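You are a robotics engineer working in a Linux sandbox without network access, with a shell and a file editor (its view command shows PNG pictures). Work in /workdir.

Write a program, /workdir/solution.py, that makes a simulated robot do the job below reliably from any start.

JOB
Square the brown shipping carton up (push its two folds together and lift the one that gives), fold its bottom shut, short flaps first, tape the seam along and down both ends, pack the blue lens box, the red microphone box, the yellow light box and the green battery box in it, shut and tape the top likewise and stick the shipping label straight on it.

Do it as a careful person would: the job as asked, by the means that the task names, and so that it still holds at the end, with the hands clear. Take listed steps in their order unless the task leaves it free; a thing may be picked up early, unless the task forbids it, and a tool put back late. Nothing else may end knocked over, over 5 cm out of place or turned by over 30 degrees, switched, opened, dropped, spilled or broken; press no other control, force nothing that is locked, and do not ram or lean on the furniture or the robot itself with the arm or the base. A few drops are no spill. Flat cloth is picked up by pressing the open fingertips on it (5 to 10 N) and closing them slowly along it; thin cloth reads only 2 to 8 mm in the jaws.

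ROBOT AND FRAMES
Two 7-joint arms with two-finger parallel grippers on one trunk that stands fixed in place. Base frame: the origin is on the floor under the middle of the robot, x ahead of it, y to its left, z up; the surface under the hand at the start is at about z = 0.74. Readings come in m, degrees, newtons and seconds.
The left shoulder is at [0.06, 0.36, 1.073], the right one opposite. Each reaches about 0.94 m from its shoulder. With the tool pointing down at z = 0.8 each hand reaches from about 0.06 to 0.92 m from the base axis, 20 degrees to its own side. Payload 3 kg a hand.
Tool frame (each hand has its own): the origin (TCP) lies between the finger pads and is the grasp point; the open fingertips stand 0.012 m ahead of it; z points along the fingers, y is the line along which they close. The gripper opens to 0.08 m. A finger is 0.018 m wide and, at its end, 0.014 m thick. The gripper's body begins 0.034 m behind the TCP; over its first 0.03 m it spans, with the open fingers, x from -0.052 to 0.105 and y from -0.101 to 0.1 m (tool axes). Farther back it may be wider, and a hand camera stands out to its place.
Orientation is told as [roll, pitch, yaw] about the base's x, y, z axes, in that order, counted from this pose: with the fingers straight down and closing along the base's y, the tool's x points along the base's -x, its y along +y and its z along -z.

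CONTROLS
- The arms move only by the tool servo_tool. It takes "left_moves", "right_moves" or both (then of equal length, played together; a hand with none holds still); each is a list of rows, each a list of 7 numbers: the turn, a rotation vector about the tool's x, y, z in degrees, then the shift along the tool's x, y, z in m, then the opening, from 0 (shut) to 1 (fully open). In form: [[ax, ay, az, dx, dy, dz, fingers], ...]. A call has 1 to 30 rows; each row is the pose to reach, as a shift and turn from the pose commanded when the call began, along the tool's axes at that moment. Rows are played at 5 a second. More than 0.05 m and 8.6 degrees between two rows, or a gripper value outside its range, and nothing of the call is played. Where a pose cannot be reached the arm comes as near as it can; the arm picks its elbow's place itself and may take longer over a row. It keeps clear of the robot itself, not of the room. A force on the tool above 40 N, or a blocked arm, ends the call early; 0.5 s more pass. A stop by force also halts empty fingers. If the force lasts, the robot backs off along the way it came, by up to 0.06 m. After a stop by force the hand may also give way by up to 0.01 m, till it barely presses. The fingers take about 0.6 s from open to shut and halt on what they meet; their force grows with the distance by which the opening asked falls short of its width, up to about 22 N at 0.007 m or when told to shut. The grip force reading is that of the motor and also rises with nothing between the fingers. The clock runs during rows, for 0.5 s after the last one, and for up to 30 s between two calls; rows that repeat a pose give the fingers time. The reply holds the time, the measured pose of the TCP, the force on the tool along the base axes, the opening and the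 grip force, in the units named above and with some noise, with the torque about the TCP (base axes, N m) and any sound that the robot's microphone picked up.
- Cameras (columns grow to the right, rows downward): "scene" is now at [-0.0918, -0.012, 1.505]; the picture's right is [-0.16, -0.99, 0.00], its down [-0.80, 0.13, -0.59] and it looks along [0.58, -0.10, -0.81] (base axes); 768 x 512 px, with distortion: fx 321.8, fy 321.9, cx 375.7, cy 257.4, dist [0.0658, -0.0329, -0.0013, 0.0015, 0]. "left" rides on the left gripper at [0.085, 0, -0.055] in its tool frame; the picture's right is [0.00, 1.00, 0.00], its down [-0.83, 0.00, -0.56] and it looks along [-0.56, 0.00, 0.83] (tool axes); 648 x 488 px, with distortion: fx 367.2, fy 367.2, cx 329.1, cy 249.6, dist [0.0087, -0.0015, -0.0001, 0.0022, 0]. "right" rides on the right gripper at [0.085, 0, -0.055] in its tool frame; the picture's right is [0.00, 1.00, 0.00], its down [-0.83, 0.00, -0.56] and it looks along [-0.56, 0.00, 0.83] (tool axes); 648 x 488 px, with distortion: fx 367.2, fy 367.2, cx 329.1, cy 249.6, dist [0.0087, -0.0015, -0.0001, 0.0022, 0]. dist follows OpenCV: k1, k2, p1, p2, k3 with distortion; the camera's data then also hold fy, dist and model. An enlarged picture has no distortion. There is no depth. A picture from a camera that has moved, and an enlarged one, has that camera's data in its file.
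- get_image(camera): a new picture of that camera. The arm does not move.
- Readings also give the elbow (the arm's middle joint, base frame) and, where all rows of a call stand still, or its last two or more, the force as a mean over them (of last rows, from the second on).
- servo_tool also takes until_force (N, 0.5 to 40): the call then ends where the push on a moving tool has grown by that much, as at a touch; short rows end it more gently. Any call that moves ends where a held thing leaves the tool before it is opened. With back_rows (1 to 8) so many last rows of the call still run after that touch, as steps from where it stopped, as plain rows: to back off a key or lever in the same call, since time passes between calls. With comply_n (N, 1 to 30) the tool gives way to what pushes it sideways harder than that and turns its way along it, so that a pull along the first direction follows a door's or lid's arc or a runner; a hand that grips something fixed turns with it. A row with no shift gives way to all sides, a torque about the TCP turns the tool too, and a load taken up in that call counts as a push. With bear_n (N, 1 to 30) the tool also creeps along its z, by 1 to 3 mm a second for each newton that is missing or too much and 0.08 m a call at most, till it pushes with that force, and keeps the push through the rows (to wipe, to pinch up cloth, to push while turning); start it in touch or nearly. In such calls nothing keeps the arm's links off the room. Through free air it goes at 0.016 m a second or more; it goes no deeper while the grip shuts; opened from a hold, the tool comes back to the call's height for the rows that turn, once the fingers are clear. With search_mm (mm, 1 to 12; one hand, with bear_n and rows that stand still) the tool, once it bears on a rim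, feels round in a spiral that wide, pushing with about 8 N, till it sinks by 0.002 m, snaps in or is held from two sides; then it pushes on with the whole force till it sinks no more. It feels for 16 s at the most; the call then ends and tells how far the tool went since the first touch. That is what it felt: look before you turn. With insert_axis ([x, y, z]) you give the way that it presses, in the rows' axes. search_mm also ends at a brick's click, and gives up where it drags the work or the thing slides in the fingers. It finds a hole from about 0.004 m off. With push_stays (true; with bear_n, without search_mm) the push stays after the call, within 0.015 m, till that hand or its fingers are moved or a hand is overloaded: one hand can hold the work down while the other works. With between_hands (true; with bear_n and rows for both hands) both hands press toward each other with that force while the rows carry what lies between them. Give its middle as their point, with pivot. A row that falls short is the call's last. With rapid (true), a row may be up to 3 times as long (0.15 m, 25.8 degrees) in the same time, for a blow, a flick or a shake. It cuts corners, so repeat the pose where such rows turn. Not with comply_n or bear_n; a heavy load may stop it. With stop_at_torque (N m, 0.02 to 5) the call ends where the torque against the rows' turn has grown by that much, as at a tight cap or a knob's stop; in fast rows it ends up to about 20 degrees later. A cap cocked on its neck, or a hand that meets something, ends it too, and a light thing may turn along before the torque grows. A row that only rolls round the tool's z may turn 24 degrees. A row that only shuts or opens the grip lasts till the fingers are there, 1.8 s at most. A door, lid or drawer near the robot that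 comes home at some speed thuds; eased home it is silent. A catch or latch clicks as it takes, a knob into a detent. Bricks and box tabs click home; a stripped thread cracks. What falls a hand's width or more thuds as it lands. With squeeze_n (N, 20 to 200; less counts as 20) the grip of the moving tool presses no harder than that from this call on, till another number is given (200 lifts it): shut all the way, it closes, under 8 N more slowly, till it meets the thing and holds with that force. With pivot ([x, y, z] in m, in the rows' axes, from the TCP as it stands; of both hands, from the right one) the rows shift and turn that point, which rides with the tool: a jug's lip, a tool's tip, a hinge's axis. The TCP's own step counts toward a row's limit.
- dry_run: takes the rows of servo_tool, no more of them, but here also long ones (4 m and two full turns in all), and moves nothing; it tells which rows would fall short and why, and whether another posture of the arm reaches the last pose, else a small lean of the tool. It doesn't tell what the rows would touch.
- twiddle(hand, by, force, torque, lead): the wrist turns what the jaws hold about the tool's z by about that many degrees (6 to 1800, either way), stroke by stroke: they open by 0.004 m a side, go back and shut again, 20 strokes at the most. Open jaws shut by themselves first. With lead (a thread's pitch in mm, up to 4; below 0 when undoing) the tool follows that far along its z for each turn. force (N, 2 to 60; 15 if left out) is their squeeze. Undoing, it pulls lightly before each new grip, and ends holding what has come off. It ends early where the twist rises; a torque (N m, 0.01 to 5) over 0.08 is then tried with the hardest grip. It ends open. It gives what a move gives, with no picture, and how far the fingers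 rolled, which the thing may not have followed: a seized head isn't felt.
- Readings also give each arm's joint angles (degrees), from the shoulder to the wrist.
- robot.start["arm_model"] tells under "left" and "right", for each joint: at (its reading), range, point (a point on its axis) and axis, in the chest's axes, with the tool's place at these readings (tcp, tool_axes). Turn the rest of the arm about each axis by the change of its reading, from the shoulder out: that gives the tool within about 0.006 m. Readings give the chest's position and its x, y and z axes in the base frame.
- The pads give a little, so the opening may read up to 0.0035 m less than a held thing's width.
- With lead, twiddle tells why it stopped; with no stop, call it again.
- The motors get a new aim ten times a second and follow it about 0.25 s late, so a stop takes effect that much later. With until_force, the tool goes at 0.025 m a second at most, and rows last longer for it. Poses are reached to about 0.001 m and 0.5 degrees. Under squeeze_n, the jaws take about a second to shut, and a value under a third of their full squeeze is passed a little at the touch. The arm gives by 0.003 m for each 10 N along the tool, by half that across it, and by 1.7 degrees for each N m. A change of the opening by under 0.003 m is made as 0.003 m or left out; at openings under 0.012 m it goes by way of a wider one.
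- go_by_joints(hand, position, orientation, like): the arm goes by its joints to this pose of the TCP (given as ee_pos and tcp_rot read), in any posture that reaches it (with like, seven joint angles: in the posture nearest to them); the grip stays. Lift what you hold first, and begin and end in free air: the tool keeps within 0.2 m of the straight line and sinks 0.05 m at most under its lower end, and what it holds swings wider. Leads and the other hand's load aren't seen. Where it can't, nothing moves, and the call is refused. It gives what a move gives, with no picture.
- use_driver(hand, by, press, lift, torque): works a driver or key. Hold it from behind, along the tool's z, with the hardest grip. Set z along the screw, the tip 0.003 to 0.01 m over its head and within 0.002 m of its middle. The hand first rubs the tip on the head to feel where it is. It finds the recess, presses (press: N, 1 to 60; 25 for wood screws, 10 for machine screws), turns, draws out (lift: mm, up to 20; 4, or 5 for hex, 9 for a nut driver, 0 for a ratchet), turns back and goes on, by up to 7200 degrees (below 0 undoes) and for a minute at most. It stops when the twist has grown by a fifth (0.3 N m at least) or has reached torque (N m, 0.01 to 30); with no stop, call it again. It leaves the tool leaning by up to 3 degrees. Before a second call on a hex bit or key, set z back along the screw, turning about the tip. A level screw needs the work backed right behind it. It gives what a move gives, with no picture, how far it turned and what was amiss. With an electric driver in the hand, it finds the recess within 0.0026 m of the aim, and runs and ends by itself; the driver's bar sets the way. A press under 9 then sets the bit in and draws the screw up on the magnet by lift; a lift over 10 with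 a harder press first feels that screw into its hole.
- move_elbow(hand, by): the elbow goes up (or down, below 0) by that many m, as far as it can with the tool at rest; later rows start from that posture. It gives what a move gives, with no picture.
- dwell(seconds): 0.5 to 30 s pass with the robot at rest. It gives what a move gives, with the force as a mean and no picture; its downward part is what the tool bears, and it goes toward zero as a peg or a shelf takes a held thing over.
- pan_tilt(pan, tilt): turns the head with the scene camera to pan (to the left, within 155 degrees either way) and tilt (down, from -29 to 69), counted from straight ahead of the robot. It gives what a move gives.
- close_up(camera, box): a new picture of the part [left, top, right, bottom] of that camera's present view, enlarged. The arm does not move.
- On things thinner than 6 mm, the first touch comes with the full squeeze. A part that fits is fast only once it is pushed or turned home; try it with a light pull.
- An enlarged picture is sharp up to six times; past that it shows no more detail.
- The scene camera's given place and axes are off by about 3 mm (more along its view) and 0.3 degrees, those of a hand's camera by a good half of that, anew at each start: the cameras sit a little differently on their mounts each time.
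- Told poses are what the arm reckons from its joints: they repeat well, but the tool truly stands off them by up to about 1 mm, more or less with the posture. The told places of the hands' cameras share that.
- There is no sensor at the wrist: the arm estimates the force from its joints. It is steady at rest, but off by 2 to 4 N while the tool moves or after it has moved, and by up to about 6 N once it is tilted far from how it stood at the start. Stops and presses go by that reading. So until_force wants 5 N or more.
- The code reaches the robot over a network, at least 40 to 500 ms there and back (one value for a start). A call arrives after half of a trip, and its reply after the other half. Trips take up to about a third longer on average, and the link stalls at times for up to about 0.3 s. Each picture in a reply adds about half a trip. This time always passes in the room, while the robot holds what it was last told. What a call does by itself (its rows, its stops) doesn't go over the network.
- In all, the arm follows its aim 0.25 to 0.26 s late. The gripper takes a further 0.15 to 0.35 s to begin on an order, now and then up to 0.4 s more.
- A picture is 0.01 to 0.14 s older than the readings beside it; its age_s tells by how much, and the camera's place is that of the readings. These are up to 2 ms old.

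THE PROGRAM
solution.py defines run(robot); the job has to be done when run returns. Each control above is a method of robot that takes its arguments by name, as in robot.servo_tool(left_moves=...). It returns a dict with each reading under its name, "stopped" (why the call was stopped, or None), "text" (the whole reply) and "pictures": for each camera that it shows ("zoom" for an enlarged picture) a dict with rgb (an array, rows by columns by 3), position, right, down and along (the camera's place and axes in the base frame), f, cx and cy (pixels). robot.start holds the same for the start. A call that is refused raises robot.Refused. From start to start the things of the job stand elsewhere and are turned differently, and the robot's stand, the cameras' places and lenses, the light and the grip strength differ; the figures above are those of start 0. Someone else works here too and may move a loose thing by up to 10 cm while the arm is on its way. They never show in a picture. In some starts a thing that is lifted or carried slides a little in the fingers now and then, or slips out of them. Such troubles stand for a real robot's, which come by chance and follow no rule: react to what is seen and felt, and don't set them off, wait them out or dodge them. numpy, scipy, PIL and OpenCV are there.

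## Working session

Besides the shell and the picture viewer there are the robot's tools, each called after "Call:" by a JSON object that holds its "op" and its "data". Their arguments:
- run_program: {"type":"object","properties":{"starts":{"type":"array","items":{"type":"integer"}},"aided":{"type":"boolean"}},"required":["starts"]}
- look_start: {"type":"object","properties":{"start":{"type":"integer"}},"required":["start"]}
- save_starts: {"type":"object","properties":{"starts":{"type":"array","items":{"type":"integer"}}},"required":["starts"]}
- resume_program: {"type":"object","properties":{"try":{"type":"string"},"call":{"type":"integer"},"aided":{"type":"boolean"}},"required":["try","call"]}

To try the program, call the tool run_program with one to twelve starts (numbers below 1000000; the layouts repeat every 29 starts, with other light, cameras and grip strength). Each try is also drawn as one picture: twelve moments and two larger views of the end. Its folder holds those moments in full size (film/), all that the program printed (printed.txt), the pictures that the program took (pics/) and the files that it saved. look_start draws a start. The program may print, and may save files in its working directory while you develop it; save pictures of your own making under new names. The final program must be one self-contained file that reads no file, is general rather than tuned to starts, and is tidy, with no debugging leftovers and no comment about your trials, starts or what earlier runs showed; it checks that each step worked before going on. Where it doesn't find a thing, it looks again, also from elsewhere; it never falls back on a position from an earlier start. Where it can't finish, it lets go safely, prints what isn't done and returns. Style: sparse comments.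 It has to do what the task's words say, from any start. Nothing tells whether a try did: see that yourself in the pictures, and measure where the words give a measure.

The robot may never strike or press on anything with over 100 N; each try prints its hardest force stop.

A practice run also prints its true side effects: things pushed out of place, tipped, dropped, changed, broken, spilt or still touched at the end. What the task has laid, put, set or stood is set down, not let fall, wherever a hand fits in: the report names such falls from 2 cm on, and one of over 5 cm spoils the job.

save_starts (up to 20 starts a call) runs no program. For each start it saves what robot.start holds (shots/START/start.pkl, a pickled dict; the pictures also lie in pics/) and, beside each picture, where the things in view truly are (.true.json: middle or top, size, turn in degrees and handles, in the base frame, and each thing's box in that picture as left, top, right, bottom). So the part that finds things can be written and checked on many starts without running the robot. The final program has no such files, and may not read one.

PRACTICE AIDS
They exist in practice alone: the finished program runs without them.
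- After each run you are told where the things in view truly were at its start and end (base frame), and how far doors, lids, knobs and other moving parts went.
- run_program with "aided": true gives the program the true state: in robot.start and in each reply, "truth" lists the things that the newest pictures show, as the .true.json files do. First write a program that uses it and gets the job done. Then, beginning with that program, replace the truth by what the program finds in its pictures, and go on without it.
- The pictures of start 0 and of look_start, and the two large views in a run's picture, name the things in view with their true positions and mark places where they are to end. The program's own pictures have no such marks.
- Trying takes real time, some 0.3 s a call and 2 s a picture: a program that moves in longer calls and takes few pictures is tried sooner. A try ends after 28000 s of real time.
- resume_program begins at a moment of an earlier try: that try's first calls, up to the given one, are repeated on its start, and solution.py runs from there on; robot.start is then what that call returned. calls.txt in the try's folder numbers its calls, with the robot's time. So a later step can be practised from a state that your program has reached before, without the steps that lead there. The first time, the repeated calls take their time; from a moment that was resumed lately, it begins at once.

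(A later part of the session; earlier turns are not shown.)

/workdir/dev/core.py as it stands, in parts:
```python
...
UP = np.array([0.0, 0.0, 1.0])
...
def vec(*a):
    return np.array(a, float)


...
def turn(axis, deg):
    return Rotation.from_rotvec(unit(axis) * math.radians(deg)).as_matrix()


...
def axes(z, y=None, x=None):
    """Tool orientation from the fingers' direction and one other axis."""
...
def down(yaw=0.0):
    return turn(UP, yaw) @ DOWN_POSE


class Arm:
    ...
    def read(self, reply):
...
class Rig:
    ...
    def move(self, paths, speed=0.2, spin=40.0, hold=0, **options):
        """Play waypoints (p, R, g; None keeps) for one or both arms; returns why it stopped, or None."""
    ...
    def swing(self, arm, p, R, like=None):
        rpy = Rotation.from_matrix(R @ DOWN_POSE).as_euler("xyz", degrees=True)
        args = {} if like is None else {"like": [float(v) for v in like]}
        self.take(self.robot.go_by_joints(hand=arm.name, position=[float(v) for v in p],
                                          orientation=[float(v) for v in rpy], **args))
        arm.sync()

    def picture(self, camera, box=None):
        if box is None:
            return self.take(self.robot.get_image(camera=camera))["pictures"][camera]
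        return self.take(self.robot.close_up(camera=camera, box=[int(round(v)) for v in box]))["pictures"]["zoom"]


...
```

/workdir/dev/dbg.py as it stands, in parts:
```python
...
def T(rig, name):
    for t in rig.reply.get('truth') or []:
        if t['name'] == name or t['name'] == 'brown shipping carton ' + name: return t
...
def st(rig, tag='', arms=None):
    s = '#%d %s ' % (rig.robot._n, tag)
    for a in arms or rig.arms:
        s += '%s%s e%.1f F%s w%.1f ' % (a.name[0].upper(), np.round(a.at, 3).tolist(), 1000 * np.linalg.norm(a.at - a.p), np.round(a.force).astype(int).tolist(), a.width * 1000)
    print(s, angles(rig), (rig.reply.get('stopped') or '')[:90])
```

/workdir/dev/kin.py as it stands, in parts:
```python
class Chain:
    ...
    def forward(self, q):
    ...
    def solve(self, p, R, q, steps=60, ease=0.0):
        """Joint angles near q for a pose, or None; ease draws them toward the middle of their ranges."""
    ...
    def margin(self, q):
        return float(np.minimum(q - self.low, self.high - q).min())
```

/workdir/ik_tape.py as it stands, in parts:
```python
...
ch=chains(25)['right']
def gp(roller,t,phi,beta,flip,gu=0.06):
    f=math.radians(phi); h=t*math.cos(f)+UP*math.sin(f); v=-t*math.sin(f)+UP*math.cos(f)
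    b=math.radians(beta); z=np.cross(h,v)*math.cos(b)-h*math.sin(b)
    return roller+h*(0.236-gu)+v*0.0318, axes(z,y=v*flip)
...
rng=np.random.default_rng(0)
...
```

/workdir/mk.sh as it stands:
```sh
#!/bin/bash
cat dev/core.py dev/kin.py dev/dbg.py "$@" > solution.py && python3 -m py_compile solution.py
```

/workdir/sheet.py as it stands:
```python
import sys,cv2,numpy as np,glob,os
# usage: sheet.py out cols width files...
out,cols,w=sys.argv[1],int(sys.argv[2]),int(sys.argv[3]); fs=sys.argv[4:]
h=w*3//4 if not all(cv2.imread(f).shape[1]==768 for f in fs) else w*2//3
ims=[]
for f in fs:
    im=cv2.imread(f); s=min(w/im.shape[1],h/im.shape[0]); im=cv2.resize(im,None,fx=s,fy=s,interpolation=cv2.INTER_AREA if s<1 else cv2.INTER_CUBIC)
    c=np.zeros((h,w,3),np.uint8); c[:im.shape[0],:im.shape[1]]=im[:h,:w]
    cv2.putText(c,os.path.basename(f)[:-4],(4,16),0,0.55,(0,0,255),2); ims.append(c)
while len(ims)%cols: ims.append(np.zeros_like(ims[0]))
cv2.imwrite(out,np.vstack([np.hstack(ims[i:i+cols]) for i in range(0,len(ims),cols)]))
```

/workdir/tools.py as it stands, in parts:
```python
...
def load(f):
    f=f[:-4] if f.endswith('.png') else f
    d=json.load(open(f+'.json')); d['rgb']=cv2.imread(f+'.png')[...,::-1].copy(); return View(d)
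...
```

```bash
cd /workdir && cat > ik_tape3.py <<'E'
src=open('/workdir/ik_tape.py').read().split('for beta in')[0]; exec(src)
def path(c,top,yaw,beta,flip,a=135,b=35):
    t=vec(math.cos(math.radians(yaw)),math.sin(math.radians(yaw)),0); C=vec(c[0],c[1],top); o=[]
    for s,z,phi in [(-.14,-.055,a),(-.126,0,a-10),(-.11,.012,100),(-.05,.012,80),(0.0,.012,80),(0.05,.012,80),(.11,.012,60),(.126,0,b+5),(.126,-.055,b),(.126,-.055,70)]:
        o.append(gp(C+t*s+UP*z,t,phi,beta,flip))
    return o
def best(P):
    b=(-1,None); seen=[]
    for i in range(10):
        q=ch.solve(*P[4],rng.uniform(ch.low,ch.high)*0.6+0.2*(ch.low+ch.high),steps=80,ease=0.2)
        if q is None or q[1]<-30 or abs(q[0])>100 or any(np.abs(q-s).max()<25 for s in seen): continue
        seen.append(q); m=ch.margin(q); q4=q
        for seq in (P[3::-1],P[5:]):
            q=q4
            for p in seq:
                q1=ch.solve(*p,q,steps=40,ease=0.15)
                if q1 is None or np.abs(q1-q).max()>70: m=-1;break
                q=q1; m=min(m,ch.margin(q))
                if ch.forward(q)[2][3,2]<1.0: m=min(m,0)
            if m<0:break
        if m>b[0]: b=(m,q4)
    return b
for beta in (0,15,30):
  for yaw in (90,105,120,135,150,165):
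    for flip in ((1,-1) if beta<20 else (-1,)):
        r=[best(path(c,top,yaw,beta,flip)) for c,top in (((.53,-.1),.925),((.53,-.1),.845),((.53,.11),.845),((.55,.02),.925),((.64,-.1),.845),((.64,.11),.925),((.64,.11),.845))]
        print(beta,yaw,flip,[int(x[0]) for x in r],None if r[3][1] is None else np.round(r[3][1]).astype(int),flush=True)
E
time python3 ik_tape3.py
python3 - <<'E'
import json
for i in range(29):
    d=json.load(open(f'/workdir/shots/{i}/pics/000_scene.true.json'))
    d=d if isinstance(d,list) else d['things']
    l=[t for t in d if t['name']=='shipping label']
    print(i,l[0]['centre'][:2] if l else None,end='; ')
E
```

```text
0 90 1 [-1, -1, 21, 1, -1, -1, -1] [ -11    4   60  131 -122   64  -50]
0 90 -1 [-1, -1, -1, -1, -1, -1, -1] None
0 105 1 [-1, -1, -1, -1, -1, -1, -1] None
0 105 -1 [-1, -1, -1, -1, -1, -1, -1] None
0 120 1 [-1, -1, -1, -1, -1, -1, -1] None
0 120 -1 [-1, -1, -1, -1, -1, -1, -1] None
0 135 1 [-1, -1, -1, -1, -1, -1, -1] None
0 135 -1 [-1, -1, -1, -1, -1, -1, -1] None
0 150 1 [-1, -1, -1, -1, 2, -1, -1] None
0 150 -1 [-1, -1, -1, -1, -1, -1, -1] None
0 165 1 [4, 5, 1, 10, -1, -1, -1] [-74 -10  99 132 125  68  33]
0 165 -1 [-1, -1, -1, -1, -1, -1, -1] None
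15 90 1 [-1, -1, -1, -1, -1, -1, -1] None
15 90 -1 [-1, -1, -1, -1, -1, -1, -1] None
15 105 1 [-1, -1, -1, -1, -1, -1, -1] None
15 105 -1 [-1, -1, -1, -1, -1, -1, -1] None
15 120 1 [14, 1, -1, -1, -1, 1, -1] None
15 120 -1 [-1, -1, -1, -1, -1, -1, -1] None
15 135 1 [-1, -1, 1, 1, -1, 5, -1] [ -53   65   96  130 -148   33 -101]
15 135 -1 [-1, -1, 3, -1, -1, 6, -1] None
15 150 1 [-1, -1, -1, -1, -1, -1, -1] None
15 150 -1 [-1, -1, -1, -1, -1, -1, -1] None
15 165 1 [-1, -1, -1, -1, -1, -1, -1] None
15 165 -1 [-1, -1, -1, -1, -1, -1, -1] None
30 90 -1 [5, -1, -1, -1, -1, -1, -1] None
30 105 -1 [18, 8, -1, -1, 16, -1, -1] None
30 120 -1 [6, -1, -1, 22, 7, 21, 16] [ -52   47  100  130 -118   46   79]
30 135 -1 [15, 5, -1, -1, 15, 16, 8] None
30 150 -1 [10, 9, 17, 10, -1, -1, -1] [ -44  -13   81  126  108   22 -118]
30 165 -1 [-1, -1, -1, 7, -1, -1, -1] [-52  62  90 127 -77  13  -1]
0 [0.492, -0.463]; 1 [0.5, -0.297]; 2 [0.7, -0.397]; 3 [0.662, -0.453]; 4 [0.504, -0.407]; 5 [0.75, -0.447]; 6 [0.5, -0.498]; 7 [0.55, -0.297]; 8 [0.516, -0.303]; 9 [0.584, -0.406]; 10 [0.512, -0.462]; 11 [0.548, -0.37]; 12 [0.595, -0.348]; 13 [0.701, -0.42]; 14 [0.5, -0.347]; 15 [0.561, -0.41]; 16 [0.583, -0.457]; 17 [0.603, -0.369]; 18 [0.504, -0.418]; 19 [0.55, -0.347]; 20 [0.53, -0.506]; 21 [0.695, -0.407]; 22 [0.538, -0.367]; 23 [0.6, -0.497]; 24 [0.642, -0.353]; 25 [0.7, -0.397]; 26 [0.514, -0.447]; 27 [0.546, -0.413]; 28 [0.501, -0.398]; 
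real	0m22.506s
user	0m22.579s
sys	0m0.060s
```

```bash
cd /workdir && cat > dev/e3.py <<'E'
def carton(rig):
    t = T(rig, 'brown shipping carton'); a = math.radians(t['yaw'])
    ex = vec(math.cos(a), math.sin(a), 0); w = T(rig, 'back wall')
    return (vec(*t['centre']) + vec(*w['centre'])) / 2, ex
def tip_pose(c, out, half, alpha, r, R, finger):
    a = math.radians(alpha)
    d, n = -out * math.sin(a) + UP * math.cos(a), out * math.cos(a) + UP * math.sin(a)
    return c + out * half + r * d + 0.012 * n - R @ finger, R
def run(robot):
    rig = Rig(robot); L, R = rig.arms
    c, ex = carton(rig); print(c, ex)
    rig.move({a: [(a.p + 0.2 * UP,)] for a in rig.arms})
    n = np.cross(UP, ex)   # towards near-right... 
    if n[1] < 0: n = -n
    rig.swing(R, vec(0.45, -0.3, 1.1), down(90))
    RL = axes(-UP, y=n, x=None)
    if RL[0, 0] > 0: RL = axes(-UP, y=-n)
    g = c + n * 0.082; g[2] = 0.985
    rig.swing(L, g + 0.08 * UP, RL); st(rig)
    rig.go(L, g, None, 0.5, speed=0.1); rig.go(L, g=0, hold=3); st(rig)
    goal = vec(0.53, 0.02, 0); Q = turn(UP, -49)
    pts = []
    for k in (0.0, 0.33, 0.66, 1.0):
        Q = turn(UP, -49 * k); cc = c + (goal - c) * k; p = cc + Q @ (n * 0.082); p[2] = 0.987
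        pts.append((p, Q @ RL))
    rig.move({L: pts}, spin=25); st(rig)
    rig.go(L, L.p - 0.002 * UP, None, 0.5, hold=3); rig.go(L, L.p + 0.08 * UP); st(rig)
    c, ex = carton(rig); c[2] = 0.9215; print(c, ex)
    t = -ex if ex[0] > 0 else ex; n = np.cross(t, UP)
    out = {L: t, R: -t}
    pose = {}
    for a, side in ((L, n), (R, -n)):
        Rt = turn(np.cross(UP, out[a]), 15) @ axes(-UP, x=side)
        pose[a] = (Rt, vec(0, -0.047 * np.sign(Rt[:, 1] @ out[a]), 0.005))
    def short(al, r): return {a: tip_pose(c, out[a], 0.11, al, r, *pose[a]) + (1,) for a in rig.arms}
    def go(*ps, **k): return rig.move({a: [p[a] for p in ps] for a in rig.arms}, **k)
    p = short(-20, 0.06)
    go({a: (p[a][0] + 0.07 * UP,) + p[a][1:] for a in p}); go(p); st(rig)
    rig.picture('scene', [200,130,560,370])
    go(short(0, 0.055), short(20, 0.055), short(40, 0.055), short(60, 0.055), speed=0.05, hold=2); st(rig)
    go(short(75, 0.05), short(90, 0.05), speed=0.05, hold=2); st(rig)
    go(short(105, 0.047), short(120, 0.043), short(138, 0.04), speed=0.05, hold=2); st(rig)
    rig.picture('scene', [200,130,560,370])
    go({a: (a.p + 0.14 * UP,) for a in rig.arms}, hold=2); st(rig)
    rig.picture('scene', [200,130,560,370])
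E
./mk.sh dev/e3.py
```

```text
(no output)
```

Call:
{"op": "resume_program", "data": {"try": "017_start25", "call": 24, "aided": true}}

```text
start 25: the program ran to its end; ended at 85 s after 17 calls; force stops 0; side effects: none; picture: runs/018_start25/film.png
truly, at the start (base frame, m): brown shipping carton middle [0.557, 0.113, 0.742], turned -92.0 degrees; blue lens box middle [0.708, 0.387, 0.766], turned -86.0 degrees; brown shipping carton inside top [0.512, 0.115, 0.823], turned -92.0 degrees; red microphone box middle [0.682, 0.299, 0.76], turned -2.0 degrees; yellow light box middle [0.575, 0.389, 0.759], turned 3.0 degrees; green battery box middle [0.558, 0.299, 0.758], turned -5.0 degrees; shipping label middle [0.7, -0.397, 0.825], turned -90.0 degrees; brown shipping carton back bottom flap middle [0.459, -0.043, 0.751], turned to 0.0 degrees (shut 90.0, open 0.0); brown shipping carton back wall middle [0.551, -0.047, 0.751], turned to 178.0 degrees (shut 90.0, open 0.0); brown shipping carton back top flap middle [0.642, -0.05, 0.751], turned to 0.0 degrees (shut 90.0, open 0.0); brown shipping carton front bottom flap middle [0.466, 0.117, 0.742], turned to 0.0 degrees (shut 90.0, open 0.0); shallow goods tray middle [0.63, 0.345, 0.747], turned -90.0 degrees; brown shipping carton left bottom flap middle [0.471, 0.147, 0.748], turned to 0.0 degrees (shut 90.0, open 0.0); brown shipping carton left wall middle [0.558, 0.143, 0.748], turned to 2.0 degrees (shut 90.0, open 0.0); brown shipping carton front top flap middle [0.648, 0.109, 0.742], turned to 0.0 degrees (shut 90.0, open 0.0); brown shipping carton left top flap middle [0.646, 0.14, 0.748], turned to 0.0 degrees (shut 90.0, open 0.0)
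truly, at the end (base frame, m): brown shipping carton middle [0.504, 0.1, 0.871], turned -178.0 degrees; blue lens box middle [0.708, 0.387, 0.766], turned -86.0 degrees; brown shipping carton inside top [0.506, 0.019, 0.916], turned -178.0 degrees; red microphone box middle [0.682, 0.299, 0.76], turned -2.0 degrees; yellow light box middle [0.575, 0.389, 0.759], turned 3.0 degrees; green battery box middle [0.558, 0.299, 0.758], turned -5.0 degrees; brown shipping carton right bottom flap middle [0.428, 0.015, 0.936], turned to 63.4 degrees (shut 90.0, open 0.0); brown shipping carton left bottom flap middle [0.576, 0.022, 0.927], turned to 77.1 degrees (shut 90.0, open 0.0); brown shipping carton front bottom flap middle [0.504, 0.099, 0.963], turned to 1.3 degrees (shut 90.0, open 0.0); brown shipping carton back bottom flap middle [0.503, -0.063, 0.963], turned to 0.0 degrees (shut 90.0, open 0.0); brown shipping carton left wall middle [0.615, 0.022, 0.871], turned to 87.8 degrees (shut 90.0, open 0.0); brown shipping carton right wall middle [0.392, 0.015, 0.871], turned to 87.8 degrees (shut 90.0, open 0.0); brown shipping carton back wall middle [0.503, -0.063, 0.871], turned to 92.2 degrees (shut 90.0, open 0.0); brown shipping carton left top flap middle [0.615, 0.022, 0.784], turned to 0.0 degrees (shut 90.0, open 0.0); brown shipping carton right top flap middle [0.392, 0.015, 0.784], turned to 0.1 degrees (shut 90.0, open 0.0); brown shipping carton front top flap middle [0.504, 0.1, 0.78], turned to 0.4 degrees (shut 90.0, open 0.0)
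truly, parts that move: brown shipping carton back bottom flap turns from 90 (shut) to 0 (open) degrees: 0 at the start, 0 to 0 on the way, 0 at the end; brown shipping carton back wall turns from 90 (shut) to 0 (open) degrees: 178 at the start, 45 to 178 on the way, 92.2 at the end; brown shipping carton back top flap turns from 90 (shut) to 0 (open) degrees: 0 at the start, -0.1 to 0.9 on the way, 0.4 at the end; brown shipping carton front bottom flap turns from 90 (shut) to 0 (open) degrees: 0 at the start, -0.6 to 2 on the way, 1.3 at the end; brown shipping carton left bottom flap turns from 90 (shut) to 0 (open) degrees: 0 at the start, 0 to 136.8 on the way, 77.1 at the end; brown shipping carton left wall turns from 90 (shut) to 0 (open) degrees: 2 at the start, 2 to 135 on the way, 87.8 at the end; brown shipping carton front top flap turns from 90 (shut) to 0 (open) degrees: 0 at the start, -0.1 to 0.5 on the way, 0.4 at the end; brown shipping carton left top flap turns from 90 (shut) to 0 (open) degrees: 0 at the start, 0 to 0 on the way, 0 at the end
[0.549 0.019 0.871] [-0.6561 -0.7547  0.    ]
#4  L[0.488, 0.073, 1.065] e0.0 F[0, -1, -1] w48.1 R[0.45, -0.3, 1.1] e0.4 F[0, 2, -1] w48.1  C[0.485, 0.07, 0.871] y-131 t90 bw=88 lw=92 rw=92 
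#6  L[0.487, 0.073, 0.985] e0.5 F[0, -2, -1] w3.2 R[0.45, -0.3, 1.1] e0.3 F[0, 1, -1] w48.1  C[0.485, 0.07, 0.871] y-131 t90 bw=97 lw=83 rw=83 
#7  L[0.53, 0.102, 0.988] e0.7 F[1, 0, -2] w3.2 R[0.45, -0.3, 1.1] e0.2 F[0, 1, -1] w48.1  C[0.526, 0.103, 0.874] y-180 t91 bw=97 lw=83 rw=83 
#9  L[0.53, 0.102, 1.065] e0.3 F[1, 0, -2] w40.3 R[0.45, -0.3, 1.1] e0.2 F[0, 2, -1] w48.1  C[0.526, 0.104, 0.871] y-180 t90 bw=97 lw=83 rw=83 
[0.516  0.0225 0.9215] [-1. -0.  0.]
#11  L[0.327, 0.023, 0.967] e0.5 F[-2, -1, 0] w80.0 R[0.696, 0.012, 0.967] e13.8 F[1, 1, 1] w80.0  C[0.526, 0.104, 0.871] y-180 t90 bw=97 lw=83 rw=83 
#13  L[0.4, 0.022, 0.953] e1.0 F[-4, 0, 1] w79.6 R[0.624, 0.011, 0.953] e13.8 F[4, 1, 1] w79.4  C[0.503, 0.102, 0.871] y180 t90 bw=93 lbf=50 lw=87 rbf=63 
#14  L[0.407, 0.021, 0.936] e9.6 F[-10, 2, 25] w79.8 R[0.616, 0.01, 0.933] e15.6 F[4, 0, 13] w80.0  C[0.503, 0.102, 0.871] y179 t90 bw=92 fbf=2 lbf=73 lw=88 rbf=76 
#15  L[0.396, 0.022, 0.894] e1.8 F[4, 0, 5] w80.0 R[0.628, 0.011, 0.894] e14.5 F[-3, 1, 4] w80.0  C[0.502, 0.1, 0.871] y-179 t90 bw=92 fbf=2 lbf=137 lw=88 rbf=119 
#17  L[0.394, 0.023, 1.032] e1.1 F[0, -1, -2] w80.0 R[0.628, 0.012, 1.032] e14.0 F[0, 1, 1] w80.0  C[0.504, 0.1, 0.871] y-178 t90 bw=92 fbf=1 lbf=77 lw=88
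```

```bash
cd /workdir && python3 sheet.py v/a.png 2 640 runs/018_start25/pics/*zoom.png; ls runs/018_start25/pics; cat runs/018_start25/calls.txt | tail -18
```

```text
032_zoom.json
032_zoom.png
047_zoom.json
047_zoom.png
052_zoom.json
052_zoom.png
054_zoom.json
054_zoom.png
24 47.8 s close_up
25 49.8 s servo_tool
26 54.7 s go_by_joints
27 58.2 s go_by_joints
28 59.8 s servo_tool
29 61.8 s servo_tool
30 65.3 s servo_tool
31 66.9 s servo_tool
32 68.1 s servo_tool
33 72.7 s servo_tool
34 74.0 s servo_tool
35 74.3 s close_up
36 77.2 s servo_tool
37 79.2 s servo_tool
38 81.6 s servo_tool
39 81.9 s close_up
40 84.0 s servo_tool
41 84.3 s close_up
```

View /workdir/v/a.png

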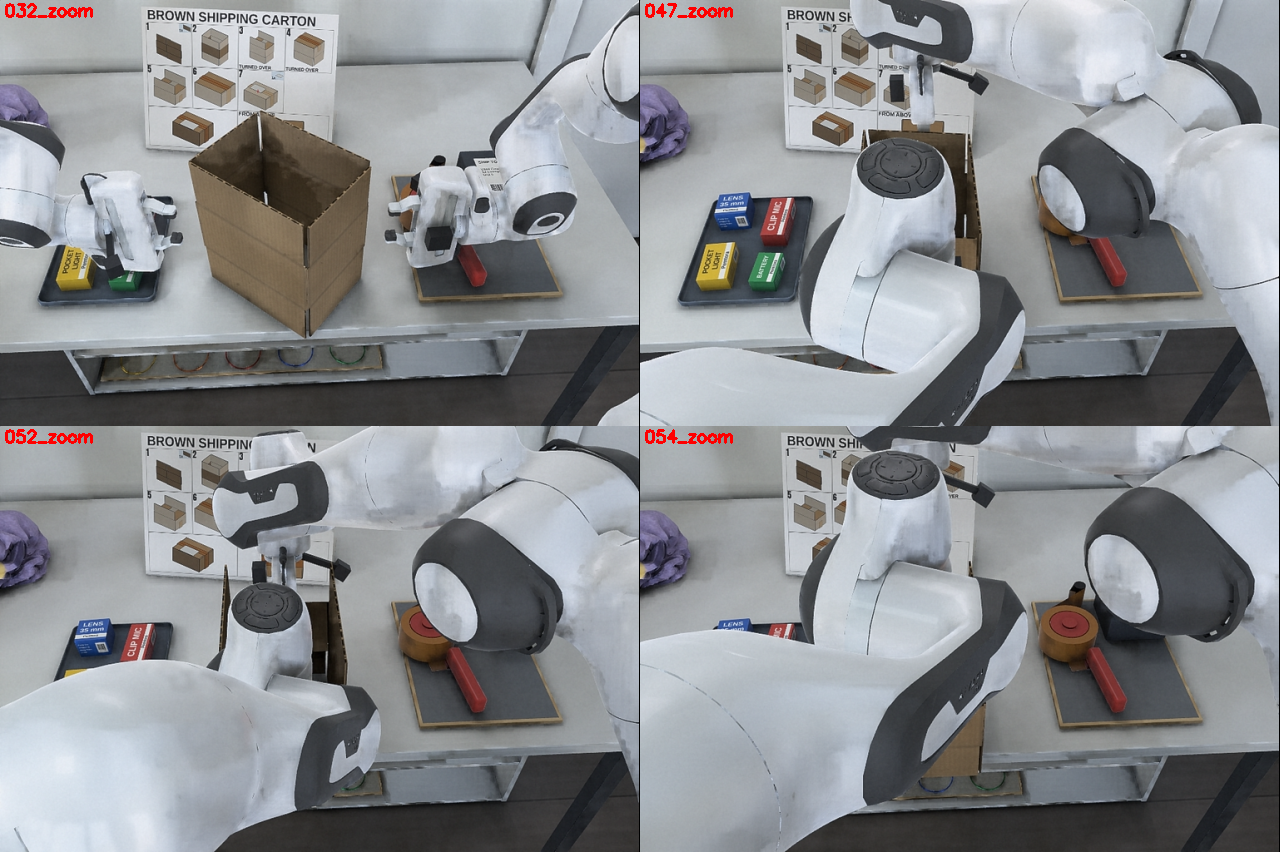

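```bash
cd /workdir
cat > dev/cart.py <<'E'
def carton(rig):
    t = T(rig, 'brown shipping carton'); a = math.radians(t['yaw'])
    ex = vec(math.cos(a), math.sin(a), 0); w = T(rig, 'back wall')
    return (vec(*t['centre']) + vec(*w['centre'])) / 2, ex
def tip_pose(c, out, half, alpha, r, R, finger):
    a = math.radians(alpha)
    d, n = -out * math.sin(a) + UP * math.cos(a), out * math.cos(a) + UP * math.sin(a)
    return c + out * half + r * d + 0.012 * n - R @ finger, R
E
cat > dev/e4.py <<'E'
def run(robot):
    rig = Rig(robot); L, R = rig.arms
    c, ex = carton(rig); c[2] = 0.9215; print(c, ex)
    t = -ex if ex[0] > 0 else ex; n = np.cross(t, UP)
    out = {L: n, R: -n}
    pose = {a: (turn(np.cross(UP, out[a]), 35) @ axes(-UP, x=out[a]), vec(0, 0, 0.005)) for a in rig.arms}
    def long(al, r): return {a: tip_pose(c, out[a], 0.08, al, r, *pose[a]) + (1,) for a in rig.arms}
    def go(*ps, **k): return rig.move({a: [p[a] for p in ps] for a in rig.arms}, **k)
    p = long(-20, 0.06)
    go({a: (a.p + 0.04 * UP + 0.15 * out[a],) for a in p}, {a: (p[a][0] + 0.1 * UP + 0.03 * out[a],) + p[a][1:] for a in p}, p); st(rig)
    print(rig.reply['text'])
    rig.picture('scene', [250,140,510,330])
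    for als in ((0, 10), (20,), (30,), (45,), (60,), (75,), (88,)):
        go(*[long(al, 0.055) for al in als], speed=0.05, hold=2); st(rig)
    rig.picture('scene', [250,140,510,330])
    go({a: (a.p + 0.05 * UP + 0.05 * out[a],) for a in p}, {a: (a.p + 0.1 * UP + 0.15 * out[a],) for a in p}, hold=2); st(rig)
    rig.picture('scene', [250,140,510,330])
E
./mk.sh dev/cart.py dev/e4.py
```

```text
(no output)
```

Call:
{"op": "resume_program", "data": {"try": "018_start25", "call": 41, "aided": true}}

```text
start 25: the program ran to its end; ended at 101 s after 12 calls; force stops 6, the hardest at 63 N; side effects: none; picture: runs/019_start25/film.png
truly, at the start (base frame, m): brown shipping carton middle [0.557, 0.113, 0.742], turned -92.0 degrees; blue lens box middle [0.708, 0.387, 0.766], turned -86.0 degrees; brown shipping carton inside top [0.512, 0.115, 0.823], turned -92.0 degrees; red microphone box middle [0.682, 0.299, 0.76], turned -2.0 degrees; yellow light box middle [0.575, 0.389, 0.759], turned 3.0 degrees; green battery box middle [0.558, 0.299, 0.758], turned -5.0 degrees; shipping label middle [0.7, -0.397, 0.825], turned -90.0 degrees; brown shipping carton back bottom flap middle [0.459, -0.043, 0.751], turned to 0.0 degrees (shut 90.0, open 0.0); brown shipping carton back wall middle [0.551, -0.047, 0.751], turned to 178.0 degrees (shut 90.0, open 0.0); brown shipping carton back top flap middle [0.642, -0.05, 0.751], turned to 0.0 degrees (shut 90.0, open 0.0); brown shipping carton front bottom flap middle [0.466, 0.117, 0.742], turned to 0.0 degrees (shut 90.0, open 0.0); shallow goods tray middle [0.63, 0.345, 0.747], turned -90.0 degrees; brown shipping carton left bottom flap middle [0.471, 0.147, 0.748], turned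 to 0.0 degrees (shut 90.0, open 0.0); brown shipping carton left wall middle [0.558, 0.143, 0.748], turned to 2.0 degrees (shut 90.0, open 0.0); brown shipping carton front top flap middle [0.648, 0.109, 0.742], turned to 0.0 degrees (shut 90.0, open 0.0); brown shipping carton left top flap middle [0.646, 0.14, 0.748], turned to 0.0 degrees (shut 90.0, open 0.0)
truly, at the end (base frame, m): brown shipping carton middle [0.515, 0.1, 0.871], turned -178.0 degrees; blue lens box middle [0.708, 0.387, 0.766], turned -86.0 degrees; brown shipping carton inside top [0.519, 0.018, 0.916], turned -178.0 degrees; red microphone box middle [0.682, 0.299, 0.76], turned -2.0 degrees; yellow light box middle [0.575, 0.389, 0.759], turned 3.0 degrees; green battery box middle [0.558, 0.299, 0.758], turned -5.0 degrees; shipping label middle [0.7, -0.397, 0.825], turned -90.0 degrees; brown shipping carton back bottom flap middle [0.518, -0.063, 0.963], turned to 1.2 degrees (shut 90.0, open 0.0); brown shipping carton front bottom flap middle [0.516, 0.099, 0.963], turned to 1.3 degrees (shut 90.0, open 0.0); brown shipping carton back wall middle [0.518, -0.064, 0.871], turned to 91.4 degrees (shut 90.0, open 0.0); brown shipping carton right bottom flap middle [0.441, 0.014, 0.936], turned to 63.3 degrees (shut 90.0, open 0.0); brown shipping carton left bottom flap middle [0.59, 0.021, 0.93], turned to 73.3 degrees (shut 90.0, open 0.0); red tape gun middle [0.637, -0.272, 0.779], turned 9.0 degrees; brown shipping carton right wall middle [0.405, 0.014, 0.871], turned to 88.6 degrees (shut 90.0, open 0.0); brown shipping carton left wall middle [0.628, 0.022, 0.871], turned to 88.6 degrees (shut 90.0, open 0.0); brown shipping carton back top flap middle [0.518, -0.064, 0.78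], turned to -0.7 degrees (shut 90.0, open 0.0)
truly, parts that move: brown shipping carton back bottom flap turns from 90 (shut) to 0 (open) degrees: 0 at the start, 0 to 5 on the way, 1.2 at the end; brown shipping carton back wall turns from 90 (shut) to 0 (open) degrees: 178 at the start, 87.9 to 178 on the way, 91.4 at the end; brown shipping carton back top flap turns from 90 (shut) to 0 (open) degrees: 0 at the start, -1.3 to 0.9 on the way, -0.7 at the end; brown shipping carton front bottom flap turns from 90 (shut) to 0 (open) degrees: 0 at the start, -0.6 to 6.8 on the way, 1.3 at the end; brown shipping carton left bottom flap turns from 90 (shut) to 0 (open) degrees: 0 at the start, 0 to 136.8 on the way, 73.3 at the end; brown shipping carton left wall turns from 90 (shut) to 0 (open) degrees: 2 at the start, 2 to 92.1 on the way, 88.6 at the end; brown shipping carton front top flap turns from 90 (shut) to 0 (open) degrees: 0 at the start, -0.1 to 1.6 on the way, 1.5 at the end; brown shipping carton left top flap turns from 90 (shut) to 0 (open) degrees: 0 at the start, 0 to 0 on the way, 0 at the end
 [0.0, -34.9, 92.0]
right_wrist_force: [-0.3, 2.6, -2.1]
right_ft_torque: [-0.09, -0.05, -0.16]
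right_gripper_width: 0.08
right_gripper_force: 0.1
right_joint angles: [35.0, -0.2, -10.8, 137.4, 53.0, 41.5, -108.4]
right_elbow: [0.1341, -0.3271, 1.389]
left joints allow a turn about the tool's z of: [90.0, -230.0]
right joints allow a turn about the tool's z of: [220.0, -100.0]
chest position: [0.0003, 0.0001, 1.073]
chest axes: [[1.0, 0.0, -0.0002], [0.0, 1.0, -0.0001], [0.0002, 0.0001, 1.0]]
head pan, tilt: [-2.9, 45.6]
#4  L[0.503, 0.11, 0.982] e6.7 F[-2, 19, -2] w80.0 R[0.508, -0.074, 0.982] e7.3 F[0, -18, -3] w80.0  C[0.505, 0.102, 0.873] y-178 t90 bbf=5 bw=91 fbf=7 lbf=74 lw=89 rbf=64 rw=89 
#5  L[0.505, 0.11, 0.983] e0.0 F[-1, 4, -2] w80.0 R[0.511, -0.074, 0.982] e0.0 F[0, -1, -1] w80.0  C[0.509, 0.102, 0.873] y-178 t90 bbf=5 bw=90 fbf=6 lbf=74 lw=90 rbf=64 rw=90 stopped in row 3 (left hand): the force on the tool passed its limit at 42 N (the readings
#6  L[0.505, 0.11, 0.982] e0.0 F[-1, 3, -1] w80.0 R[0.512, -0.074, 0.982] e0.0 F[1, -2, -1] w79.8  C[0.508, 0.101, 0.872] y-178 t90 bbf=5 bw=90 fbf=6 ftf=1 lbf=74 lw=90 rbf=64 rw=90 stopped in row 4 (left hand): the force on the tool passed its limit at 47 N (the readings
#7  L[0.507, 0.11, 0.982] e0.0 F[0, 5, -3] w80.0 R[0.513, -0.074, 0.981] e0.0 F[-1, -2, -2] w80.0  C[0.509, 0.1, 0.872] y-178 t90 bbf=5 bw=90 fbf=6 lbf=74 lw=90 rbf=64 rw=90 stopped in row 4 (left hand): the force on the tool passed its limit at 46 N (the readings
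#8  L[0.509, 0.11, 0.982] e0.0 F[-2, 5, -2] w80.0 R[0.516, -0.074, 0.98] e0.0 F[0, -3, -2] w80.0  C[0.511, 0.101, 0.871] y-178 t90 bbf=5 bw=90 fbf=6 lbf=74 lw=90 rbf=64 rw=90 stopped in row 3 (left hand): the force on the tool passed its limit at 60 N (the readings
#9  L[0.511, 0.11, 0.981] e0.0 F[-2, 8, 0] w80.0 R[0.518, -0.074, 0.98] e0.0 F[1, -4, -1] w79.8  C[0.512, 0.1, 0.871] y-178 t90 bbf=5 btf=-1 bw=90 fbf=6 ftf=2 lbf=73 lw=90 rbf=64 rw=90 stopped in row 3 (left hand): the force on the tool passed its limit at 46 N (the readings
#10  L[0.513, 0.11, 0.978] e0.0 F[-2, 7, 2] w80.0 R[0.52, -0.075, 0.978] e0.0 F[-1, -5, 0] w80.0  C[0.513, 0.1, 0.871] y-178 t90 bbf=5 bw=90 fbf=6 ftf=1 lbf=73 lw=90 rbf=64 rw=90 stopped in row 3 (left hand): the force on the tool passed its limit at 63 N (the readings
#12  L[0.506, 0.258, 1.079] e2.7 F[-3, -1, 0] w80.0 R[0.523, -0.224, 1.078] e2.3 F[-1, 2, -1] w80.0  C[0.515, 0.1, 0.871] y-178 t90 bbf=1 bw=91 fbf=1 lbf=73 lw=89 rbf=63 rw=89
```

```bash
cd /workdir
cat >> dev/dbg.py <<'E'
def extra(rig):
    for l in rig.reply['text'].split('\n'):
        if not l.startswith(('left_', 'right_', 'time', 'chest', 'head', 'left joints', 'right joints', 'truth')) and l.strip(): print('   >', l[:300])
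E
sed -i "s/(rig.reply.get('stopped') or '')\[:90\])/(rig.reply.get('stopped') or '')[:70]); extra(rig)/" dev/dbg.py
cat > dev/e5.py <<'E'
def run(robot):
    rig = Rig(robot); L, R = rig.arms
    print(list(rig.reply))
    c, ex = carton(rig); c[2] = 0.9215; print(c, ex)
    t = -ex if ex[0] > 0 else ex; n = np.cross(t, UP)
    def go(*ps, **k): return rig.move({a: [p[a] for p in ps] for a in rig.arms}, **k)
    out = {L: t, R: -t}; side = {L: n, R: -n}
    def short(al, r, tilt):
        p = {}
        for a in rig.arms:
            Rt = turn(np.cross(UP, out[a]), tilt) @ axes(-UP, x=side[a])
            p[a] = tip_pose(c, out[a], 0.11, al, r, Rt, vec(0, -0.047 * np.sign(Rt[:, 1] @ out[a]), 0.005)) + (1,)
        return p
    go(short(45, 0.06, 25)); st(rig)
    go(short(60, 0.052, 28), short(75, 0.045, 28), short(90, 0.04, 28), speed=0.05, hold=2); st(rig)
    go(short(105, 0.039, 28), short(120, 0.038, 28), short(140, 0.035, 20), speed=0.05, hold=2); st(rig)
    for top in (152, 165):
        go(short(140, 0.035, 20), short(top, 0.032, 8), speed=0.05, hold=2); st(rig)
        go(short(140, 0.035, 20), short(110, 0.038, 28), short(70, 0.04, 28), speed=0.05, hold=2); st(rig)
    go({a: (a.p + 0.1 * UP,) for a in rig.arms}, hold=2); st(rig)
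    out = side
    pose = {a: (turn(np.cross(UP, out[a]), 35) @ axes(-UP, x=out[a]), vec(0, 0, 0.005)) for a in rig.arms}
    def long(al, r): return {a: tip_pose(c, out[a], 0.08, al, r, *pose[a]) + (1,) for a in rig.arms}
    p = long(-20, 0.06)
    go({a: (a.p + 0.04 * UP + 0.15 * out[a],) for a in p}, {a: (p[a][0] + 0.1 * UP + 0.03 * out[a],) + p[a][1:] for a in p}, p); st(rig)
    rig.picture('scene', [250,140,510,330])
    for als in ((0, 10), (20, 30, 45), (60, 75), (88,)):
        if go(*[long(al, 0.055) for al in als], speed=0.05, hold=2): st(rig); return
        st(rig)
    rig.picture('scene', [250,140,510,330])
    go({a: (a.p + 0.05 * UP + 0.05 * out[a],) for a in p}, {a: (a.p + 0.1 * UP + 0.15 * out[a],) for a in p}, hold=2); st(rig)
    rig.picture('scene', [250,140,510,330])
E
./mk.sh dev/cart.py dev/e5.py
```

```text
(no output)
```

Call:
{"op": "resume_program", "data": {"try": "018_start25", "call": 41, "aided": true}}

```text
start 25: the program ran to its end; ended at 109 s after 12 calls; force stops 1, the hardest at 50 N; side effects: gear carton back bottom is still touched; gear carton front bottom is still touched; picture: runs/020_start25/film.png
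truly, at the start (base frame, m): brown shipping carton middle [0.557, 0.113, 0.742], turned -92.0 degrees; blue lens box middle [0.708, 0.387, 0.766], turned -86.0 degrees; brown shipping carton inside top [0.512, 0.115, 0.823], turned -92.0 degrees; red microphone box middle [0.682, 0.299, 0.76], turned -2.0 degrees; yellow light box middle [0.575, 0.389, 0.759], turned 3.0 degrees; green battery box middle [0.558, 0.299, 0.758], turned -5.0 degrees; shipping label middle [0.7, -0.397, 0.825], turned -90.0 degrees; brown shipping carton back bottom flap middle [0.459, -0.043, 0.751], turned to 0.0 degrees (shut 90.0, open 0.0); brown shipping carton back wall middle [0.551, -0.047, 0.751], turned to 178.0 degrees (shut 90.0, open 0.0); brown shipping carton back top flap middle [0.642, -0.05, 0.751], turned to 0.0 degrees (shut 90.0, open 0.0); brown shipping carton front bottom flap middle [0.466, 0.117, 0.742], turned to 0.0 degrees (shut 90.0, open 0.0); shallow goods tray middle [0.63, 0.345, 0.747], turned -90.0 degrees; brown shipping carton left bottom flap middle [0.471, 0.147, 0.748], turned to 0.0 degrees (shut 90.0, open 0.0); brown shipping carton left wall middle [0.558, 0.143, 0.748], turned to 2.0 degrees (shut 90.0, open 0.0); brown shipping carton front top flap middle [0.648, 0.109, 0.742], turned to 0.0 degrees (shut 90.0, open 0.0); brown shipping carton left top flap middle [0.646, 0.14, 0.748], turned to 0.0 degrees (shut 90.0, open 0.0)
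truly, at the end (base frame, m): brown shipping carton middle [0.503, 0.1, 0.872], turned -178.0 degrees; blue lens box middle [0.708, 0.387, 0.766], turned -86.0 degrees; brown shipping carton inside top [0.506, 0.018, 0.916], turned -178.0 degrees; red microphone box middle [0.682, 0.299, 0.76], turned -2.0 degrees; yellow light box middle [0.575, 0.389, 0.759], turned 3.0 degrees; green battery box middle [0.558, 0.299, 0.758], turned -5.0 degrees; shipping label middle [0.7, -0.397, 0.825], turned -90.0 degrees; brown shipping carton front bottom flap middle [0.504, 0.084, 0.96], turned to 22.4 degrees (shut 90.0, open 0.0); brown shipping carton back bottom flap middle [0.508, -0.049, 0.96], turned to 22.0 degrees (shut 90.0, open 0.0); brown shipping carton back wall middle [0.509, -0.064, 0.872], turned to 90.1 degrees (shut 90.0, open 0.0); brown shipping carton left bottom flap middle [0.577, 0.02, 0.921], turned to 86.8 degrees (shut 90.0, open 0.0); brown shipping carton right bottom flap middle [0.435, 0.016, 0.923], turned to 83.0 degrees (shut 90.0, open 0.0); brown shipping carton left wall middle [0.618, 0.021, 0.872], turned to 89.9 degrees (shut 90.0, open 0.0); brown shipping carton right wall middle [0.394, 0.014, 0.871], turned to 89.9 degrees (shut 90.0, open 0.0); brown shipping carton front top flap middle [0.504, 0.099, 0.78], turned to 0.8 degrees (shut 90.0, open 0.0); brown shipping carton back top flap middle [0.509, -0.063, 0.78], turned to 0.6 degrees (shut 90.0, open 0.0)
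truly, parts that move: brown shipping carton back bottom flap turns from 90 (shut) to 0 (open) degrees: 0 at the start, 0 to 22.3 on the way, 22 at the end; brown shipping carton back wall turns from 90 (shut) to 0 (open) degrees: 178 at the start, 90.1 to 178 on the way, 90.1 at the end; brown shipping carton back top flap turns from 90 (shut) to 0 (open) degrees: 0 at the start, 0 to 0.9 on the way, 0.6 at the end; brown shipping carton front bottom flap turns from 90 (shut) to 0 (open) degrees: 0 at the start, 0 to 22.7 on the way, 22.4 at the end; brown shipping carton left bottom flap turns from 90 (shut) to 0 (open) degrees: 0 at the start, 0 to 157.7 on the way, 86.8 at the end; brown shipping carton left wall turns from 90 (shut) to 0 (open) degrees: 2 at the start, 2 to 89.9 on the way, 89.9 at the end; brown shipping carton front top flap turns from 90 (shut) to 0 (open) degrees: 0 at the start, 0 to 0.8 on the way, 0.8 at the end; brown shipping carton left top flap turns from 90 (shut) to 0 (open) degrees: 0 at the start, 0 to 0 on the way, 0 at the end
s', 'left_elbow', 'right_ee_pos', 'right_tcp_rot', 'right_wrist_force', 'right_ft_torque', 'right_gripper_width', 'right_gripper_force', 'right_joint angles', 'right_elbow', 'chest position', 'chest axes', 'head pan, tilt', '2.15 times; it has an f, cx and cy of its own', 'truth', 'pictures', 'arm_model']
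[0.5035 0.0185 0.9215] [-0.9994 -0.0349  0.    ]
#2  L[0.383, 0.014, 0.958] e0.7 F[0, 0, 1] w80.0 R[0.624, 0.022, 0.957] e0.8 F[0, 1, 0] w80.0  C[0.504, 0.1, 0.871] y-178 t90 bw=92 fbf=1 lbf=77 lw=88 rbf=63 rw=88 
#3  L[0.39, 0.014, 0.917] e1.0 F[1, -1, 2] w80.0 R[0.617, 0.022, 0.916] e0.6 F[0, 1, 2] w80.0  C[0.504, 0.101, 0.871] y-178 t90 bw=92 fbf=1 lbf=84 lw=88 rbf=83 rw=88 
#4  L[0.381, 0.014, 0.892] e1.9 F[5, -2, 1] w80.0 R[0.626, 0.023, 0.891] e1.2 F[-3, 3, 3] w80.0  C[0.503, 0.101, 0.871] y-178 t90 bw=92 fbf=1 lbf=131 lw=88 rbf=128 rw=88 
#5  L[0.374, 0.014, 0.898] e2.0 F[4, 0, 2] w80.0 R[0.634, 0.023, 0.897] e1.3 F[-4, 0, 1] w80.0  C[0.501, 0.1, 0.871] y-178 t90 bw=92 fbf=1 lbf=143 lw=88 rbf=139 rw=88 
#6  L[0.383, 0.014, 0.929] e0.2 F[2, 0, 1] w80.0 R[0.623, 0.022, 0.929] e0.8 F[-1, 1, 0] w80.0  C[0.501, 0.1, 0.871] y-177 t90 bw=92 fbf=1 lbf=80 lw=88 rbf=76 rw=88 
#7  L[0.367, 0.013, 0.893] e1.4 F[4, 1, -1] w80.0 R[0.639, 0.023, 0.892] e1.7 F[-4, 2, 1] w80.0  C[0.499, 0.101, 0.871] y-177 t90 bw=92 fbf=1 lbf=158 lw=88 rbf=150 rw=88 
#8  L[0.383, 0.014, 0.929] e0.6 F[0, -2, -2] w80.0 R[0.624, 0.022, 0.928] e0.6 F[0, 1, 0] w80.0  C[0.5, 0.101, 0.871] y-177 t90 bw=92 fbf=1 lbf=87 lw=88 rbf=82 rw=88 
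#9  L[0.383, 0.014, 1.029] e0.0 F[0, 0, -1] w80.0 R[0.624, 0.022, 1.028] e0.7 F[0, 1, 1] w80.0  C[0.5, 0.101, 0.871] y-177 t90 bw=92 fbf=1 lbf=87 lw=88 rbf=82 rw=88 
#10  L[0.5, 0.132, 0.978] e1.1 F[0, -1, 0] w80.0 R[0.507, -0.096, 0.978] e0.9 F[-1, 1, -2] w80.0  C[0.5, 0.101, 0.871] y-177 t90 bw=92 fbf=1 lbf=87 lw=88 rbf=82 rw=88 
#12  L[0.501, 0.104, 0.982] e1.3 F[-2, 7, -1] w79.8 R[0.507, -0.068, 0.982] e1.5 F[0, -5, -1] w80.0  C[0.498, 0.101, 0.873] y-178 t90 bbf=12 bw=91 fbf=12 lbf=87 lw=89 rbf=82 rw=89 
#13  L[0.506, 0.094, 0.979] e0.0 F[-2, 6, 4] w80.0 R[0.512, -0.058, 0.98] e0.0 F[-1, -5, 2] w80.0  C[0.504, 0.1, 0.871] y-178 t90 bbf=22 bw=90 fbf=23 lbf=87 lw=90 rbf=83 rw=90 stopped in row 5 (left hand): the force on the tool passed its limit a
   > stops so far: 1, the hardest at 50 N
   > stopped in row 5 (left hand): the force on the tool passed its limit at 50 N (the readings are from after the stop); the commanded pose is now the measured one
```

```bash
cd /workdir && python3 - <<'E'
s=open('dev/e5.py').read()
a=s.index("    for top in (152"); b=s.index("    go({a: (a.p + 0.1 * UP,)")
s=s[:a]+"""    def flat(gap): return {a: (c + out[a] * (0.11 - gap + 0.04) - 0.022 * UP, axes(-UP, x=side[a]), 1) for a in rig.arms}
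    go(short(155, 0.032, 8), flat(0.012), speed=0.05, hold=1); st(rig)
    go(flat(0.004), speed=0.02, hold=1); st(rig)
    go(flat(0.001), speed=0.02, hold=1); st(rig)
    go(short(155, 0.032, 8), short(140, 0.035, 20), short(110, 0.038, 28), short(70, 0.04, 28), speed=0.08, hold=2); st(rig)
"""+s[b:]
s=s.replace("    print(list(rig.reply))\n","")
open('dev/e5.py','w').write(s)
E
./mk.sh dev/cart.py dev/e5.py
```

```text
(no output)
```

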